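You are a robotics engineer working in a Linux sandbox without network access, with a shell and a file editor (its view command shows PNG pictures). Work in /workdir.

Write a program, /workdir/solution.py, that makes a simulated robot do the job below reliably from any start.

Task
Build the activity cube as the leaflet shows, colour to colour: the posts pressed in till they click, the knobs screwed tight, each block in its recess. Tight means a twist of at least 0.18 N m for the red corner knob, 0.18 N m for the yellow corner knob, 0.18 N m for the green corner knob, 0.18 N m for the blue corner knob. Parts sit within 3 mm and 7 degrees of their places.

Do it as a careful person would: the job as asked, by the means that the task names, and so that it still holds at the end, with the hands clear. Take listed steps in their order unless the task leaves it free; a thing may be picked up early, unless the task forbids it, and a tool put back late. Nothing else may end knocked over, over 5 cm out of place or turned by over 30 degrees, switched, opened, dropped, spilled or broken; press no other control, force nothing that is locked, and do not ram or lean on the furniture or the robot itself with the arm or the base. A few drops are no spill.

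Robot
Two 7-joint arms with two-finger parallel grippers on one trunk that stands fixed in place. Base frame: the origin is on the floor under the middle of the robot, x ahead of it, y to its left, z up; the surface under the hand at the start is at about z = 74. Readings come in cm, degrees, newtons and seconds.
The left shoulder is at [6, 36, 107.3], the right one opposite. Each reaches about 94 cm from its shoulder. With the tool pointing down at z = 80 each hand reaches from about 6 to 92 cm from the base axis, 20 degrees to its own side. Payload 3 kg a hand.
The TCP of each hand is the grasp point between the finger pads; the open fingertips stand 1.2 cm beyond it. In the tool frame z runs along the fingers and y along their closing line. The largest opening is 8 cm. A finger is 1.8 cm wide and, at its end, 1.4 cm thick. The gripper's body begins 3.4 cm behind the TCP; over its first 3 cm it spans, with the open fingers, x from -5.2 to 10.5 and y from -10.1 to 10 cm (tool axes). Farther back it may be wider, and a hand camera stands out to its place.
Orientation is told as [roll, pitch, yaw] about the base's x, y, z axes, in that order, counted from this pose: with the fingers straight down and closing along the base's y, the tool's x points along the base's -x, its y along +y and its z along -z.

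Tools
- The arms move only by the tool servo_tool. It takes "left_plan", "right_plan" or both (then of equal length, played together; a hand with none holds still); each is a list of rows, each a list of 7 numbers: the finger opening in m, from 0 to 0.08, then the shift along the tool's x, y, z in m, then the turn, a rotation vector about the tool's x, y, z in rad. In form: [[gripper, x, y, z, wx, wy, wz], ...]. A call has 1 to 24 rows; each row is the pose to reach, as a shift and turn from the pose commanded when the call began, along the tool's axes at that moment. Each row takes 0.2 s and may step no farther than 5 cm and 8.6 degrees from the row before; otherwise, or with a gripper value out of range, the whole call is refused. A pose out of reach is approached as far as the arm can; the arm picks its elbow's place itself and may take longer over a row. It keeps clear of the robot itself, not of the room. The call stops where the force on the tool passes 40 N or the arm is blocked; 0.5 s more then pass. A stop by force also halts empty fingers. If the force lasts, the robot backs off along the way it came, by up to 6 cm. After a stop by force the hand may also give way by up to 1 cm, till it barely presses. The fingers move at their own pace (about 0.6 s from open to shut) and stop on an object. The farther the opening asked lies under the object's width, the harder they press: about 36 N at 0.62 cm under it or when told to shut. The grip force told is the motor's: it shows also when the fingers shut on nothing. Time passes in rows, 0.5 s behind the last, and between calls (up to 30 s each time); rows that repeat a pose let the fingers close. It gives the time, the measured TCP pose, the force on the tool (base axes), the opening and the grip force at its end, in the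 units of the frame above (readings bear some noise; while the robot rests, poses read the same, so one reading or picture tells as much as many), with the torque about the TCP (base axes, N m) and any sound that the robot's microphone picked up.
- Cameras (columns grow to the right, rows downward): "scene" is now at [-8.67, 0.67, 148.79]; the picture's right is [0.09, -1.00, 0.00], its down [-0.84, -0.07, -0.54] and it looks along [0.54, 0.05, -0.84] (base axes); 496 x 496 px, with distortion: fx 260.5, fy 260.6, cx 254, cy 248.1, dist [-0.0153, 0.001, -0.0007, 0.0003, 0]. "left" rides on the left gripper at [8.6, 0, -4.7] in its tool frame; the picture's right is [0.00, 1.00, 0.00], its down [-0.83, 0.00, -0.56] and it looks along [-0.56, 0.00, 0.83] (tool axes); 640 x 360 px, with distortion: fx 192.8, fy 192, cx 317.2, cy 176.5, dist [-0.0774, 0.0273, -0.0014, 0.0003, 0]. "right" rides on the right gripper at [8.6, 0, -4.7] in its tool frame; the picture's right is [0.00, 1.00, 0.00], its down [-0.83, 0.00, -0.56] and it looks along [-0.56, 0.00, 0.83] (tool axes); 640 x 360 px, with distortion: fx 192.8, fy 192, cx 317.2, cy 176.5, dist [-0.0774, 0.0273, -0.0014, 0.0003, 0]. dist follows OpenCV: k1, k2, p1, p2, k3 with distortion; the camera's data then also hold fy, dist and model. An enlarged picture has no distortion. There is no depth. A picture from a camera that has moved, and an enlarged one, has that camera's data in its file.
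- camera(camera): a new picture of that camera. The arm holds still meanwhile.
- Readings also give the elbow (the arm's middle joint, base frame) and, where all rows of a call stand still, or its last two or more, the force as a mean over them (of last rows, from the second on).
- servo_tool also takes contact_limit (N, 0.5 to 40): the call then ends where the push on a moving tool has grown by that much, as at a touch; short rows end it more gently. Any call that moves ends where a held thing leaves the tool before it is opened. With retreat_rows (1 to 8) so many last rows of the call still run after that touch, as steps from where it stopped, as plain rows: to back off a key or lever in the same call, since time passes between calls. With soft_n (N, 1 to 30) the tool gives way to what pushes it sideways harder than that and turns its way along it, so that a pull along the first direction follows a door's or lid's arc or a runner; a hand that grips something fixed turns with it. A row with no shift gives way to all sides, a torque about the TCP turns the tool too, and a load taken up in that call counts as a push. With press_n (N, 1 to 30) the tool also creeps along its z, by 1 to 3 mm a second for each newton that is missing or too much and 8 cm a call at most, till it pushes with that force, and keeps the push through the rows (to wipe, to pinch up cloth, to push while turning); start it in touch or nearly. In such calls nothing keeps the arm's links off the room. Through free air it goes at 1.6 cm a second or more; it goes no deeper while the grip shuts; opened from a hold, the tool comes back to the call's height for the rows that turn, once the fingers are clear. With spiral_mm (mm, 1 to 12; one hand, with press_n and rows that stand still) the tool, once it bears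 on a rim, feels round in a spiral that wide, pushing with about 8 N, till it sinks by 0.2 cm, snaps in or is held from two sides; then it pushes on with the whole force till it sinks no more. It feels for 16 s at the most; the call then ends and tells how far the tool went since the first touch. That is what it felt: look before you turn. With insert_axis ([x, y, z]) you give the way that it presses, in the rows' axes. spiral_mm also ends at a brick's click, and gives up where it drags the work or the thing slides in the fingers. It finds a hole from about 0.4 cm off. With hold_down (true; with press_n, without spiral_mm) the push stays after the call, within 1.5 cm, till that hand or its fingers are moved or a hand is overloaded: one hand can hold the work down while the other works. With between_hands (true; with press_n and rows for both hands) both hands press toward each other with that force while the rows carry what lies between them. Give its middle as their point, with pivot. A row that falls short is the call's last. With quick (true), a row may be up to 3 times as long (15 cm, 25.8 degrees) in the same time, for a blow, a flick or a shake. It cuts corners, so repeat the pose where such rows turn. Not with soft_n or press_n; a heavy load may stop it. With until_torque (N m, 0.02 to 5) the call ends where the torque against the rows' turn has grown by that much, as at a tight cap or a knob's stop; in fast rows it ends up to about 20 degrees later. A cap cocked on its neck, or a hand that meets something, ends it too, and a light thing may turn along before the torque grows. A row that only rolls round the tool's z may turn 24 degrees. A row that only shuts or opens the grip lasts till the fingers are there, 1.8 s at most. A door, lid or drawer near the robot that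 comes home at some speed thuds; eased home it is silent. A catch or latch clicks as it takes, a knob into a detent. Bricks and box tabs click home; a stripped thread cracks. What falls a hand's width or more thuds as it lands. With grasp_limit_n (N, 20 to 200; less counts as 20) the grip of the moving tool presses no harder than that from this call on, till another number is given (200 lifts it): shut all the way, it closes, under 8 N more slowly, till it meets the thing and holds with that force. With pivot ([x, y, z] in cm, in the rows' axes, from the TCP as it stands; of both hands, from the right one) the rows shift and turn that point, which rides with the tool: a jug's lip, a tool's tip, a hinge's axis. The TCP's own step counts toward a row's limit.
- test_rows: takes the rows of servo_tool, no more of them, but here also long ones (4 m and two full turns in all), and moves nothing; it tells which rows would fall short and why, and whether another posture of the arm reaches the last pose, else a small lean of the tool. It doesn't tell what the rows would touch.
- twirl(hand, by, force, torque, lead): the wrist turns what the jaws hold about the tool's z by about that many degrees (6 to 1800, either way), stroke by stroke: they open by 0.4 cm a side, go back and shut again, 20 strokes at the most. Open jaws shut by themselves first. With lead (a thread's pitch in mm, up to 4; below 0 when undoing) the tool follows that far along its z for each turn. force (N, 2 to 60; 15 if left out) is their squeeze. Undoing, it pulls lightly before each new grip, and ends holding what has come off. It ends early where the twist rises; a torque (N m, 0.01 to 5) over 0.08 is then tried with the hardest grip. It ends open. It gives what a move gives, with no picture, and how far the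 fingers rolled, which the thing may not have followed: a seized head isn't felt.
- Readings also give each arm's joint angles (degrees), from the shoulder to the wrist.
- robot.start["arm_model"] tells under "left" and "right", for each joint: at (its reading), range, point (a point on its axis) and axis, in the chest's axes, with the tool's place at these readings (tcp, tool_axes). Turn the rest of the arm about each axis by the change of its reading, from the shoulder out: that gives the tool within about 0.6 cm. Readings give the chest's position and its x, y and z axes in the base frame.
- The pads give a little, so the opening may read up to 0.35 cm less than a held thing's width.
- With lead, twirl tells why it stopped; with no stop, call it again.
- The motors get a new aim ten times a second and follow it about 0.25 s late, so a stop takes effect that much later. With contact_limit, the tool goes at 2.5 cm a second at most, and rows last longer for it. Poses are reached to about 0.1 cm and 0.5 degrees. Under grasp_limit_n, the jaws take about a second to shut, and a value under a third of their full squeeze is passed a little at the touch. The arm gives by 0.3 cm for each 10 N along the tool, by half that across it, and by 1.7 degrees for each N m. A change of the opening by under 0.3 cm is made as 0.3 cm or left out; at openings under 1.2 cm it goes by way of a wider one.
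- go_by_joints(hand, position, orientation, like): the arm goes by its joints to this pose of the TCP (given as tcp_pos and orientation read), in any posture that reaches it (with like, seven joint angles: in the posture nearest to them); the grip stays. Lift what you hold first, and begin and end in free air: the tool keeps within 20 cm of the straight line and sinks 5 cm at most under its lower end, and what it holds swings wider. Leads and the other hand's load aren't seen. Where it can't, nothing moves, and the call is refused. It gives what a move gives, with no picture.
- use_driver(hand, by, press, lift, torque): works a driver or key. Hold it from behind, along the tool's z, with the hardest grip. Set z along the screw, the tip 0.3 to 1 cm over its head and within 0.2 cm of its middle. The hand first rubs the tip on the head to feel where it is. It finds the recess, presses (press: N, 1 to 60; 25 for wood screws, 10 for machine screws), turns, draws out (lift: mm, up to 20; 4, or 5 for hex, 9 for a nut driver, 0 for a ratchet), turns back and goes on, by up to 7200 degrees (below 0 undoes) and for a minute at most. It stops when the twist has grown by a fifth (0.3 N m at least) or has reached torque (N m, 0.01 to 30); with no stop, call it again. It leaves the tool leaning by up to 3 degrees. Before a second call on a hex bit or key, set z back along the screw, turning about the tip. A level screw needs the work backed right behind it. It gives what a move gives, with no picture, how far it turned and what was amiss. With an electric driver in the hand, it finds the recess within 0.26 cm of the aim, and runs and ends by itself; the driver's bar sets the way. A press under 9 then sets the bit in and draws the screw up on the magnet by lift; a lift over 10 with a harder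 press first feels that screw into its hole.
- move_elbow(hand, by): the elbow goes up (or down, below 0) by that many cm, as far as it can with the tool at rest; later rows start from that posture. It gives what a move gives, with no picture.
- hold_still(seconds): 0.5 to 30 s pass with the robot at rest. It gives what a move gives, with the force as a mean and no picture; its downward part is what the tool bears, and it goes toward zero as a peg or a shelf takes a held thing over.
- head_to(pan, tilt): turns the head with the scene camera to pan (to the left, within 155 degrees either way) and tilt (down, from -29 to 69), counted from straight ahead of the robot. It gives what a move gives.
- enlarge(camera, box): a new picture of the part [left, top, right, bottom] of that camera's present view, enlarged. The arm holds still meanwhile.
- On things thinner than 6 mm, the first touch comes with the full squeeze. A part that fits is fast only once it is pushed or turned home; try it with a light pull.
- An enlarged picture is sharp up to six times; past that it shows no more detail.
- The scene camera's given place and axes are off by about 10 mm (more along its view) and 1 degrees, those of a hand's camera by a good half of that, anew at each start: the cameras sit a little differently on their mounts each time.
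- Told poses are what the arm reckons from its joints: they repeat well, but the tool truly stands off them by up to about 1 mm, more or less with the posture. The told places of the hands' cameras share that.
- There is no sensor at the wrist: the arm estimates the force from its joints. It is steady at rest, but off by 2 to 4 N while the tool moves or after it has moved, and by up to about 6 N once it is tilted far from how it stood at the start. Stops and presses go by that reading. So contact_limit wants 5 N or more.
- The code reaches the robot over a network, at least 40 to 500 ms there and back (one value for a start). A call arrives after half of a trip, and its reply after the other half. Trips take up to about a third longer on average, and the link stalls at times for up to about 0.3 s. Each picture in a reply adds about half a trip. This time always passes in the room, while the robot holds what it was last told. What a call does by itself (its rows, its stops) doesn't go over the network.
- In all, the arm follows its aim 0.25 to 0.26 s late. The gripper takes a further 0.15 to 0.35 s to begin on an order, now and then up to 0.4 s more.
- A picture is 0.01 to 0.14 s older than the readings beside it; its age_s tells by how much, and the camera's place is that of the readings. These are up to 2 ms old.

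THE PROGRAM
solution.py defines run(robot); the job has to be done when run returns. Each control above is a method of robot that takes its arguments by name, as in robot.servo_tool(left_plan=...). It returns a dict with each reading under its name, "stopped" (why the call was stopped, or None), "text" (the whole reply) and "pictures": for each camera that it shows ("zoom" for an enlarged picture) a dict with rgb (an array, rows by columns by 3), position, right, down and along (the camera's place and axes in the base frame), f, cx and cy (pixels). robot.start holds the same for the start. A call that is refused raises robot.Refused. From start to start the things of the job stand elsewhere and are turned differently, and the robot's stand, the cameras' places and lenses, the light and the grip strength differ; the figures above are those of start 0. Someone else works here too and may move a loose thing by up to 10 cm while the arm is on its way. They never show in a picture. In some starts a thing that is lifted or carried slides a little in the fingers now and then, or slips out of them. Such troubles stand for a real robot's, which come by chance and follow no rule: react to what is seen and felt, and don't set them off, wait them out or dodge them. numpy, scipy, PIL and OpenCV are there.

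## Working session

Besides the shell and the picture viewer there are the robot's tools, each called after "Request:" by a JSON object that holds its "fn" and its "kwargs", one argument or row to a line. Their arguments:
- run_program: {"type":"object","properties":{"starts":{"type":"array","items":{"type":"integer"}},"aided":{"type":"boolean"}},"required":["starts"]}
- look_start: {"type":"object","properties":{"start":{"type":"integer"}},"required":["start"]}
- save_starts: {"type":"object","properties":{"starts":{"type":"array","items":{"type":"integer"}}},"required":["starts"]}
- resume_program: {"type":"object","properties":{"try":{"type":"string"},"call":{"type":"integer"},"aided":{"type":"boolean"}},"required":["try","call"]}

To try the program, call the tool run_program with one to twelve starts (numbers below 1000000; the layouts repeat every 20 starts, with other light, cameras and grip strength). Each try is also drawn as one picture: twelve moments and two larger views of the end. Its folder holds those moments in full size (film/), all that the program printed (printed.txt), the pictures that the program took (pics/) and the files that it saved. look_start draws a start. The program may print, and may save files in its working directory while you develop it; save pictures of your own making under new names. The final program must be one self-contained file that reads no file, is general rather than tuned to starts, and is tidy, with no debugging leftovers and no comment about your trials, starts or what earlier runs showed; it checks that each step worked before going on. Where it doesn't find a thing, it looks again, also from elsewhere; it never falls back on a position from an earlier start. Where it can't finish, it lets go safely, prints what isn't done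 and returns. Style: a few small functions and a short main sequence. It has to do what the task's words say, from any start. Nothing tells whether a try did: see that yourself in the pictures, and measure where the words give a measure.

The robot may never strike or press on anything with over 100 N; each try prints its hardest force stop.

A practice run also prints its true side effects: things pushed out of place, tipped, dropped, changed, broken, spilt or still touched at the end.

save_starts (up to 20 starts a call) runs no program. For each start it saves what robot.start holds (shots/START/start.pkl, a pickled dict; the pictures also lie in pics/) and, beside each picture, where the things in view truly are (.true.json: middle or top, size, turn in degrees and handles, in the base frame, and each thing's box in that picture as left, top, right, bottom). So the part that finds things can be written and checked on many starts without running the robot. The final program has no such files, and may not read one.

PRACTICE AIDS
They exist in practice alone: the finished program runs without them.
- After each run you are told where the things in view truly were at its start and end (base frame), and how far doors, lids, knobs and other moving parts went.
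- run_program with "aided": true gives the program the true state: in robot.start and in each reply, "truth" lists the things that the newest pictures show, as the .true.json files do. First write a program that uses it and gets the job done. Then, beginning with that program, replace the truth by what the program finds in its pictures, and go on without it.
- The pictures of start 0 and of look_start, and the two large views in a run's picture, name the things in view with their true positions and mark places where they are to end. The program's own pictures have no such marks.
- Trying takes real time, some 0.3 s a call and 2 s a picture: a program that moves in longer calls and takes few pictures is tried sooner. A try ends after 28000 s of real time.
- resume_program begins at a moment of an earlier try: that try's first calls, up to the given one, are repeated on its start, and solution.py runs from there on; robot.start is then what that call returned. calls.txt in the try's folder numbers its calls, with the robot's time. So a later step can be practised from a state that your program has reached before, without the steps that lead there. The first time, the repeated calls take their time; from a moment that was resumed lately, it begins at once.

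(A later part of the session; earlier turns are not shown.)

```bash
cd /workdir && ls && cmp solution.py my/cube_v8c.py && echo same && wc -l cube.py solution.py
```

```text
__pycache__
arm.py
cal1.py
cal2.py
cube.py
dbg.py
dev.py
drop.py
drop2.py
drop3.py
drop4.py
drop5.py
drop6.py
exp.py
faults.py
hem.py
lg.sh
lg2.sh
lg3.sh
lib0.py
meas.py
mont.py
my
pics
rec.py
runs
sc118.py
sc118b.py
shots
show.py
solution.py
start0
t1.py
t2.py
vis.py
same
  1463 cube.py
  1362 solution.py
  2825 total
```

```bash
cd /workdir && sed -n 1,420p cube.py
```

```text
"""Builds the activity cube: posts, panels, lid, knobs and blocks, in the leaflet's order.

Every part is a few coloured convex bodies. It is found roughly by the head camera, then exactly by laying its
outline on the pictures of the hand that takes it. Lengths are in cm, angles in degrees, poses are 4 x 4.
"""
from contextlib import suppress
from itertools import product

import cv2
import numpy as np
from numpy.linalg import inv, norm
from scipy.ndimage import gaussian_filter1d
from scipy.optimize import least_squares, linprog
from scipy.spatial import ConvexHull
from scipy.spatial.transform import Rotation


class Setback(Exception):
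    """A step did not work; it may be tried again."""


class Slip(Setback):
    """The held part has left the fingers."""


def require(condition, trouble):
    if not condition:
        raise Setback(trouble)


# ---------------------------------------------------------------- poses

def frame(x=0.0, y=0.0, z=0.0, yaw=0.0, pitch=0.0, roll=0.0):
    pose = np.eye(4)
    pose[:3, :3] = Rotation.from_euler("xyz", [roll, pitch, yaw], degrees=True).as_matrix()
    pose[:3, 3] = x, y, z
    return pose


def tool(*place, **named):
    """A tool pose; without turns the fingers point down and close along y."""
    return frame(*place, **named) @ np.diag([-1.0, 1.0, -1.0, 1.0])


def nudge(step):
    """The pose of a shift and a rotation vector."""
    pose = frame(*step[:3])
    pose[:3, :3] = Rotation.from_rotvec(step[3:6], degrees=True).as_matrix()
    return pose


def step_of(pose):
    return np.r_[pose[:3, 3], Rotation.from_matrix(pose[:3, :3]).as_rotvec(degrees=True)]


def carry(pose, points):
    return np.asarray(points, float) @ pose[:3, :3].T + pose[:3, 3]


def yaw_of(pose):
    return np.degrees(np.arctan2(-pose[0, 1], pose[1, 1]))


def wrap(angle, period=360.0):
    return (angle + period / 2) % period - period / 2


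# ---------------------------------------------------------------- shapes: lists of (colour, convex body)

TABLE, TRAY, RIM = 74.0, 74.4, 75.2
CORNERS = {"blue": (1, 1), "green": (1, -1), "yellow": (-1, -1), "red": (-1, 1)}
WOOD = np.array([1.165, 1, 0.815])      # its red, green and blue in a light in which the trays are grey
# For each colour: its hue, how far the hue may stray, and the saturations at which it begins and is full.
COLOURS = {"red": (0, 15, .1, 1), "orange": (25, 11, .35, .9), "wood": (31, 12, 0, .75), "yellow": (47, 10, .15, 1),
           "green": (122, 24, 0, .9), "teal": (186, 17, .1, 1), "blue": (222, 15, .15, 1), "purple": (261, 18, .1, .9),
           "pink": (328, 22, 0, .8)}


def ring(sides, radius, z, turn=0.0, at=(0.0, 0.0)):
    angle = np.radians(turn + np.arange(sides) * 360 / sides)
    return np.c_[at[0] + radius * np.cos(angle), at[1] + radius * np.sin(angle), np.full(sides, z)]


def prism(sides, levels, turn=0.0):
    return np.vstack([ring(sides, radius, z, turn) for z, radius in levels])


def box(xs, ys, zs):
    return np.array([[x, y, z] for x in xs for y in ys for z in zs], float)


def plate(height, spacing, radius):
    """The base or the lid: a wooden slab with a coloured disc near each corner."""
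    slab = np.vstack([ring(16, 1.2, z, at=7.6 * np.array(s)) for s in CORNERS.values() for z in (0, height)])
    return [(c, ring(32, radius, height, at=spacing * np.array(s))) for c, s in CORNERS.items()] + [("wood", slab)]


def moved(shape, pose):
    return [(colour, carry(pose, body)) for colour, body in shape]


def shape_of(poses):
    """The shape of several parts together, each at its pose."""
    return [body for part, pose in poses.items() for body in moved(part.shape, pose)]


def bodies(shape, pose):
    return [carry(pose, body) for _, body in shape]


def flat(body):
    return np.linalg.matrix_rank(body - body[0], 1e-6) < 3


def blocked(eye, points, body):
    """Which points lie in or behind the convex body, seen from the eye."""
    if flat(body):
        return np.zeros(len(points), bool)
    planes = ConvexHull(body).equations
    start = planes[:, :3] @ eye + planes[:, 3] + 0.03
    rate = (points - eye) @ planes[:, :3].T
    cut = -start / np.where(np.abs(rate) < 1e-9, 1e-9, rate)
    return np.where(rate < 0, cut, 0).max(1) < np.where(rate >= 0, cut, 1).min(1).clip(None, 1)


# ---------------------------------------------------------------- seeing

def camera_pose(picture):
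    pose = frame(*picture["position"])
    axes = np.array([picture["right"], picture["down"], picture["along"]]).T
    pose[:3, :3] = Rotation.from_matrix(axes).as_matrix()
    return pose


class View:
    """An enlarged picture, with its camera's pose corrected by `fix` and its colours by `gain`."""

    def __init__(self, picture, fix, gain=1):
        self.rgb = np.float32(picture["rgb"] * gain)
        self.glare = np.clip((np.float32(picture["rgb"].max(2)) - 235) / 20, 0, 1)
        self.told = camera_pose(picture)
        self.pose = self.told @ fix
        self.f, self.centre = picture["f"], np.array([picture["cx"], picture["cy"]]) - 0.5
        self.hsv = cv2.cvtColor(cv2.GaussianBlur(self.rgb, (0, 0), 0.8) / 255, cv2.COLOR_RGB2HSV)
        self.tints = {}

    def project(self, points, pose=None):
        local = carry(inv(self.pose if pose is None else pose), points)
        depth = np.maximum(local[..., 2], 0.5)
        return self.centre + self.f * local[..., :2] / depth[..., None], depth

    def ground(self, pixels, z):
        rays = np.c_[(pixels - self.centre) / self.f, np.ones(len(pixels))] @ self.pose[:3, :3].T
        return self.pose[:3, 3] + rays * ((z - self.pose[2, 3]) / np.minimum(rays[:, 2:], -1e-3))

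    def tint(self, colour):
        """How much each pixel is of this colour, 0 to 1."""
        if colour not in self.tints:
            (hue, saturation, value), (middle, spread, pale, full) = self.hsv.transpose(2, 0, 1), COLOURS[colour]
            if colour == "wood":
                saturation = np.minimum(saturation, 2.1 - 3 * saturation)
            near = np.exp(-0.5 * (wrap(hue - middle) / (spread + 8 * self.glare)) ** 4)
            strong = ((saturation - pale) / (full - pale)).clip(0)
            self.tints[colour] = np.float32(near * strong * (8 * value).clip(0, 1))
        return self.tints[colour]

    def shows(self, pixels, margin=2):
        return np.all((pixels > margin) & (pixels < np.array(self.rgb.shape[1::-1]) - 1 - margin), axis=-1)


def sample(image, pixels):
    pixels = pixels.astype(np.float32)
    return cv2.remap(image, pixels[..., 0], pixels[..., 1], cv2.INTER_LINEAR, borderMode=cv2.BORDER_REPLICATE)


def hull_of(view, points):
    pixels = view.project(points)[0]
    return pixels, cv2.convexHull(pixels.astype(np.float32), returnPoints=False)[:, 0]


def covered(polygon, pixels):
    edges = np.roll(polygon, -1, 0) - polygon
    to = pixels[:, None] - polygon
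    return np.all(edges[:, 0] * to[..., 1] - edges[:, 1] * to[..., 0] > 0, axis=1)


def facing(view, shape, pose):
    """The shape without the flat faces that are seen edge-on or hidden by its own colourless bodies."""
    eye = carry(inv(pose), view.pose[:3, 3])

    def shown(face):
        middle = face.mean(0)
        steep = abs(np.linalg.svd(face - middle)[2][2] @ (eye - middle)) > 0.12 * norm(eye - middle)
        return steep and not any(blocked(eye, middle[None], body)[0] for colour, body in shape if colour is None)

    return [(colour, body) for colour, body in shape if not flat(body) or shown(body)]


def outline(view, shape, pose, hidden):
    """For each body: its colour, points on its visible outline, their outward directions, pixels and weights."""
    shape = facing(view, shape, pose)
    placed = bodies(shape, pose)
    hulls = [hull_of(view, body) for body in placed]
    for k, (colour, body) in enumerate(shape):
        if colour is None:
            continue
        pixels, order = hulls[k]
        points, normals, weights = [], [], []
        for a, b in zip(order, np.roll(order, -1)):
            edge = pixels[b] - pixels[a]
            length = norm(edge) + 1e-9
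            count = int(np.clip(length / 4, 1, 60))
            points.append(body[a] + (np.arange(count)[:, None] + 0.5) / count * (body[b] - body[a]))
            normals.append(np.tile([edge[1] / length, -edge[0] / length], (count, 1)))
            weights += [min(1, 4 / count)] * count
        points, normals, weights = np.vstack(points), np.vstack(normals), np.array(weights)
        at, depth = view.project(carry(pose, points))
        keep = view.shows(at, 5) & (depth > 2)
        for other, (corners, around) in enumerate(hulls):
            if other != k and shape[other][0] == colour:
                keep &= ~covered(corners[around], at + 3 * normals) & ~covered(corners[around], at + 0.4 * normals)
        for other in [b for b, (tone, _) in zip(placed, shape) if tone != colour] + list(hidden):
            if keep.any():
                keep[keep] = ~blocked(view.pose[:3, 3], carry(pose, points[keep]), other)
        if keep.any():
            yield colour, points[keep], normals[keep], at[keep], weights[keep]


def trace(view, shape, pose, reach, hidden=()):
    """Where the picture shows the outline, within `reach` cm: rows of model point, normal, pixel, found, weight."""
    marks = [np.zeros((0, 9))]
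    for colour, points, normals, at, weights in outline(view, shape, pose, hidden):
        span = int(np.clip(reach * view.f / view.project(carry(pose, points))[1].mean(), 3, 80))
        steps = np.arange(-span - 4, span + 5)
        tint = sample(view.tint(colour), at[:, None] + steps[:, None] * normals[:, None])
        drop = -gaussian_filter1d(tint, 1.0, axis=1, order=1)[:, 4:-4]
        best = (drop * np.exp(-0.5 * (steps[4:-4] / span) ** 2)).argmax(1)
        rows = np.arange(len(best))
        inner, outer = tint[rows, best + 1], tint[rows, best + 7]
        found = (inner - outer > 0.12) & (outer < 0.65 * inner)
        at = at + (best - span)[:, None] * normals
        for _ in range(3):
            strip = sample(view.rgb, at[:, None] + np.arange(-3, 4.1, 0.5)[:, None] * normals[:, None])
            inside, outside = strip[:, :2].mean(1), strip[:, -3:].mean(1) + 1
            own = inside - outside * ((inside * outside).sum(1) / (outside ** 2).sum(1))[:, None]
            share = np.einsum("nkc,nc->nk", strip[:, 1:12], own) / ((own ** 2).sum(1)[:, None] + 1)
            at = at + (0.5 * np.clip(share, 0, 1).sum(1) - 2.75)[:, None] * normals
        marks.append(np.c_[points, normals, at, found, weights])
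    return np.vstack(marks)


def misfit(view, marks, pose, camera=None):
    """How far each mark lies off the model's outline, in cm."""
    pixels, depth = view.project(carry(pose, marks[:, :3]), camera)
    return ((pixels - marks[:, 5:7]) * marks[:, 3:5]).sum(1) * depth / view.f


def adjust(errors, weights, slack, scale):
    """Robust least squares; `slack` is how far each unknown may be expected to go, 0 for not at all."""
    slack = np.asarray(slack, float)
    free = slack > 0

    def spread(x):
        full = np.zeros(len(slack))
        full[free] = x * slack[free]
        return full

    def cost(x):
        e = errors(spread(x)) / scale
        return np.r_[np.sign(e) * np.sqrt(np.log1p(e * e) * weights * min(1, 60 / weights.sum())), x]

    return spread(least_squares(cost, np.zeros(free.sum()), max_nfev=30).x)


STANDING, LEANING, TOPPLED = (1, 1, 0, 0, 0, 20), (1, 1, 0, 0, 3, 20), (1, 1, 1, 10, 10, 10)


def fit(view, shape, guess, slack=STANDING, hidden=(), reach=0.6):
    """The pose that lays the shape's outline on the view, or on a list of them, and the share of it that agrees."""
    pose, views = guess, view if isinstance(view, list) else [view]

    def errors(step):
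        return np.concatenate([misfit(v, marks, guess @ nudge(step)) for v, marks in zip(views, good)]) + step[6]

    for span in (reach, reach / 2, 0.15, 0.1):
        traced = [trace(v, shape, pose, span, hidden) for v in views]
        good = [marks[marks[:, 7] > 0] for marks in traced]
        weights = np.vstack(good)[:, 8]
        if len(weights) < 12:
            return guess, 0.0
        step = adjust(errors, weights, (*slack, 0.02), span / 4)
        pose = guess @ nudge(step)
    close = 0.03 + views[0].project(pose[:3, 3])[1] / views[0].f
    return pose, float(weights[np.abs(errors(step)) < close].sum() / np.vstack(traced)[:, 8].sum())


def search(view, shape, guess, radius, turn):
    """Rough poses within `radius` and `turn` of the guess, with their scores, by correlation in a top view."""
    points = np.vstack(bodies([b for b in shape if b[0]], guess))
    colours = {colour for colour, _ in shape} - {None, "wood"}
    extent = norm(points[:, :2] - guess[:2, 3], axis=1).max()
    cell, z = (0.2 if extent * radius < 50 else 0.4), points[:, 2].mean()
    count = int(turn / min(15, 50 / extent))
    poses = [frame(*guess[:3, 3], yaw) @ frame(*-guess[:3, 3]) @ guess
             for yaw in np.linspace(-turn, turn, 2 * count + 1)]
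    shadows = [[(colour, view.ground(view.project(carry(pose, body))[0], z)[:, :2] - guess[:2, 3])
                for colour, body in facing(view, shape, pose) if colour in colours] for pose in poses]
    half = int(min(25, max([1] + [np.abs(corners).max() for shadow in shadows for _, corners in shadow])) / cell) + 6
    span = int(radius / cell)
    line = np.arange(-half - span, half + span + 1) * cell
    grid = np.stack([*np.meshgrid(line + guess[0, 3], line + guess[1, 3]), np.full((len(line),) * 2, z)], -1)
    pixels = view.project(grid)[0]
    tops = {c: np.float32(np.minimum(sample(view.tint(c), pixels), 0.6) * view.shows(pixels)) for c in colours}
    scores, areas = np.zeros((len(poses), 2 * span + 1, 2 * span + 1), np.float32), np.ones(len(poses))
    for k, shadow in enumerate(shadows):
        for colour in dict(shadow):
            mask = np.zeros((2 * half + 1,) * 2, np.uint8)
            for tone, corners in shadow:
                if tone == colour:
                    cv2.fillConvexPoly(mask, cv2.convexHull(np.int32((corners / cell + half) * 8)), 1, shift=3)
            rim = cv2.dilate(mask, np.ones((3, 3)), iterations=round(0.8 / cell)) - mask
            template = np.float32(mask / max(1, mask.sum()) - rim / max(1, rim.sum()))
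            scores[k] += cv2.matchTemplate(tops[colour], template, cv2.TM_CCORR) / len(tops)
            areas[k] += mask.sum()
    scores *= (areas / areas.max())[:, None, None] ** 0.75
    best = scores.max(0)
    for _ in range(3):
        row, column = np.unravel_index(best.argmax(), best.shape)
        shift = frame((column - span) * cell, (row - span) * cell)
        yield shift @ poses[scores[:, row, column].argmax()], best[row, column]
        cv2.circle(best, (int(column), int(row)), int(2 / cell), -1.0, -1)


def seek(view, shape, guess, radius, turn, slack=STANDING, hidden=()):
    """Search, then fit: the pose and the share of its outline that agrees."""
    best = guess, 0.0
    for rough, _ in search(view, shape, guess, radius, turn):
        for yaw, reach in ((0, 0.6), (0, 1.4), (-0.6 * turn, 0.6), (0.6 * turn, 0.6)):
            if best[1] < 0.8:
                best = max(best, fit(view, shape, rough @ frame(yaw=yaw), slack, hidden, reach), key=lambda f: f[1])
    return best


def likeliest(cameras, shape, period, z, possible):
    """The best pose of the shape anywhere on the table, from one camera for each half of it; or None."""
    found = []
    for camera, side in zip(cameras, (1, -1)):
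        view = camera.look([(None, box((26, 84), (0, 52 * side), (TABLE, TABLE + 10)))], frame(), 4)
        for x, y, _ in box((41, 69), (13 * side, 39 * side), (0,)):
            found += [(score, pose, camera) for pose, score in search(view, shape, frame(x, y, z), 15, period / 2)
                      if score > 0.04 and possible(view, pose)]
    best = 0.0, None
    for score, rough, camera in sorted(found, key=lambda f: -f[0])[:6]:
        if score > best[0]:
            view = camera.look(shape, rough, 4)
            rough, score = next(search(view, shape, rough, 2, min(15, period / 2)))
            pose, share = fit(view, shape, rough)
            if score > 0.06 and possible(view, pose) and score * share > best[0]:
                best = score * share, pose
    return best[1]


def patches(view, colour, known):
    """The outlines of the patches of this colour that are no known body of a like colour."""
    mask = np.uint8(view.tint(colour) > 0.22)
    for tone, body in known:
        if tone not in (None, "wood") and abs(wrap(COLOURS[tone][0] - COLOURS[colour][0])) < 35:
            pixels, order = hull_of(view, (body[:, None] + box(*[(-0.3, 0.3)] * 3)).reshape(-1, 3))
            cv2.fillConvexPoly(mask, np.int32(pixels[order]), 0)
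    mask = cv2.morphologyEx(mask, cv2.MORPH_OPEN, np.ones((5, 5)))
    return [points[:, 0] for points in cv2.findContours(mask, cv2.RETR_EXTERNAL, cv2.CHAIN_APPROX_NONE)[0]]


def tumbled(sightings, points, spot):
    """Rough poses, turned any way, in which these points cover the patch of each view; the best first."""
    around, middle = ring(16, 1, 0)[:, :2].T, frame(*points.mean(0))
    extents = [(view, (patch @ around).max(0)) for view, patch in sightings]
    points = carry(inv(middle), points)

    def errors(step):
        placed = carry(nudge(step), points)
        over = np.concatenate([((v.project(placed)[0] @ around).max(0) - seen) * 20 / v.f for v, seen in extents])
        return np.r_[np.where(over > 0, 0.3 * np.tanh(over), over), min(0, placed[:, 2].min() - TABLE)]

    tries = [least_squares(errors, [*spot, *turn], x_scale=[1] * 3 + [20] * 3, loss="soft_l1", f_scale=0.2, max_nfev=30)
             for turn in Rotation.random(32, 0).as_rotvec(degrees=True)]
    distinct = {round(found.cost, 2): found.x for found in tries}
    return [nudge(distinct[cost]) @ inv(middle) for cost in sorted(distinct)]


def bare_spot(view, near):
    """The place close to this one where the view shows the most plain table all round."""
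    line = np.arange(-18, 18.1, 0.25)
    grid = np.stack([*np.meshgrid(line + near[0], line + near[1]), np.full((len(line),) * 2, TABLE)], -1)
    pixels, away = view.project(grid)[0], norm(grid[..., :2] - near[:2], axis=2)
    top = np.log(cv2.GaussianBlur(sample(view.rgb, pixels), (0, 0), 1.5) + 10)
    top -= 0.8 * top.mean(2, keepdims=True)
    plain = view.shows(pixels) & (norm(top - np.median(top[away < 7], axis=0), axis=2) < 0.1)
    room = cv2.distanceTransform(np.pad(np.uint8(plain), 1), cv2.DIST_L2, 5)[1:-1, 1:-1] / 4
    return grid.reshape(-1, 3)[(np.minimum(room, 9) - 0.2 * away).argmax()]


def table_edge(view, spot):
    """The x at which the table ends toward the robot: where its colour first changes, from a bare spot on it."""
    grid = box(spot[0] - np.arange(0, 16, 0.1), spot[1] + np.arange(-15, 16), (TABLE,)).reshape(-1, 31, 3)
    tones = np.log(np.median(sample(view.rgb, view.project(grid)[0]), axis=1) + 10)
    tones -= 0.8 * tones.mean(1, keepdims=True)
    return grid[(norm(tones - tones[0], axis=1) > 0.15).argmax(), 0, 0]


def lift_between(sightings):
    """How much higher than assumed a thing stands, from its poses in two views."""
    (first, one), (second, other) = [(pose[:3, 3], pose[:3, 3] + (0, 0, 1.2) - view.pose[:3, 3])
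                                     for view, pose in sightings]
    parallax = one[:2] / one[2] - other[:2] / other[2]
    return parallax @ (second - first)[:2] / (parallax @ parallax)


# ---------------------------------------------------------------- the robot
```

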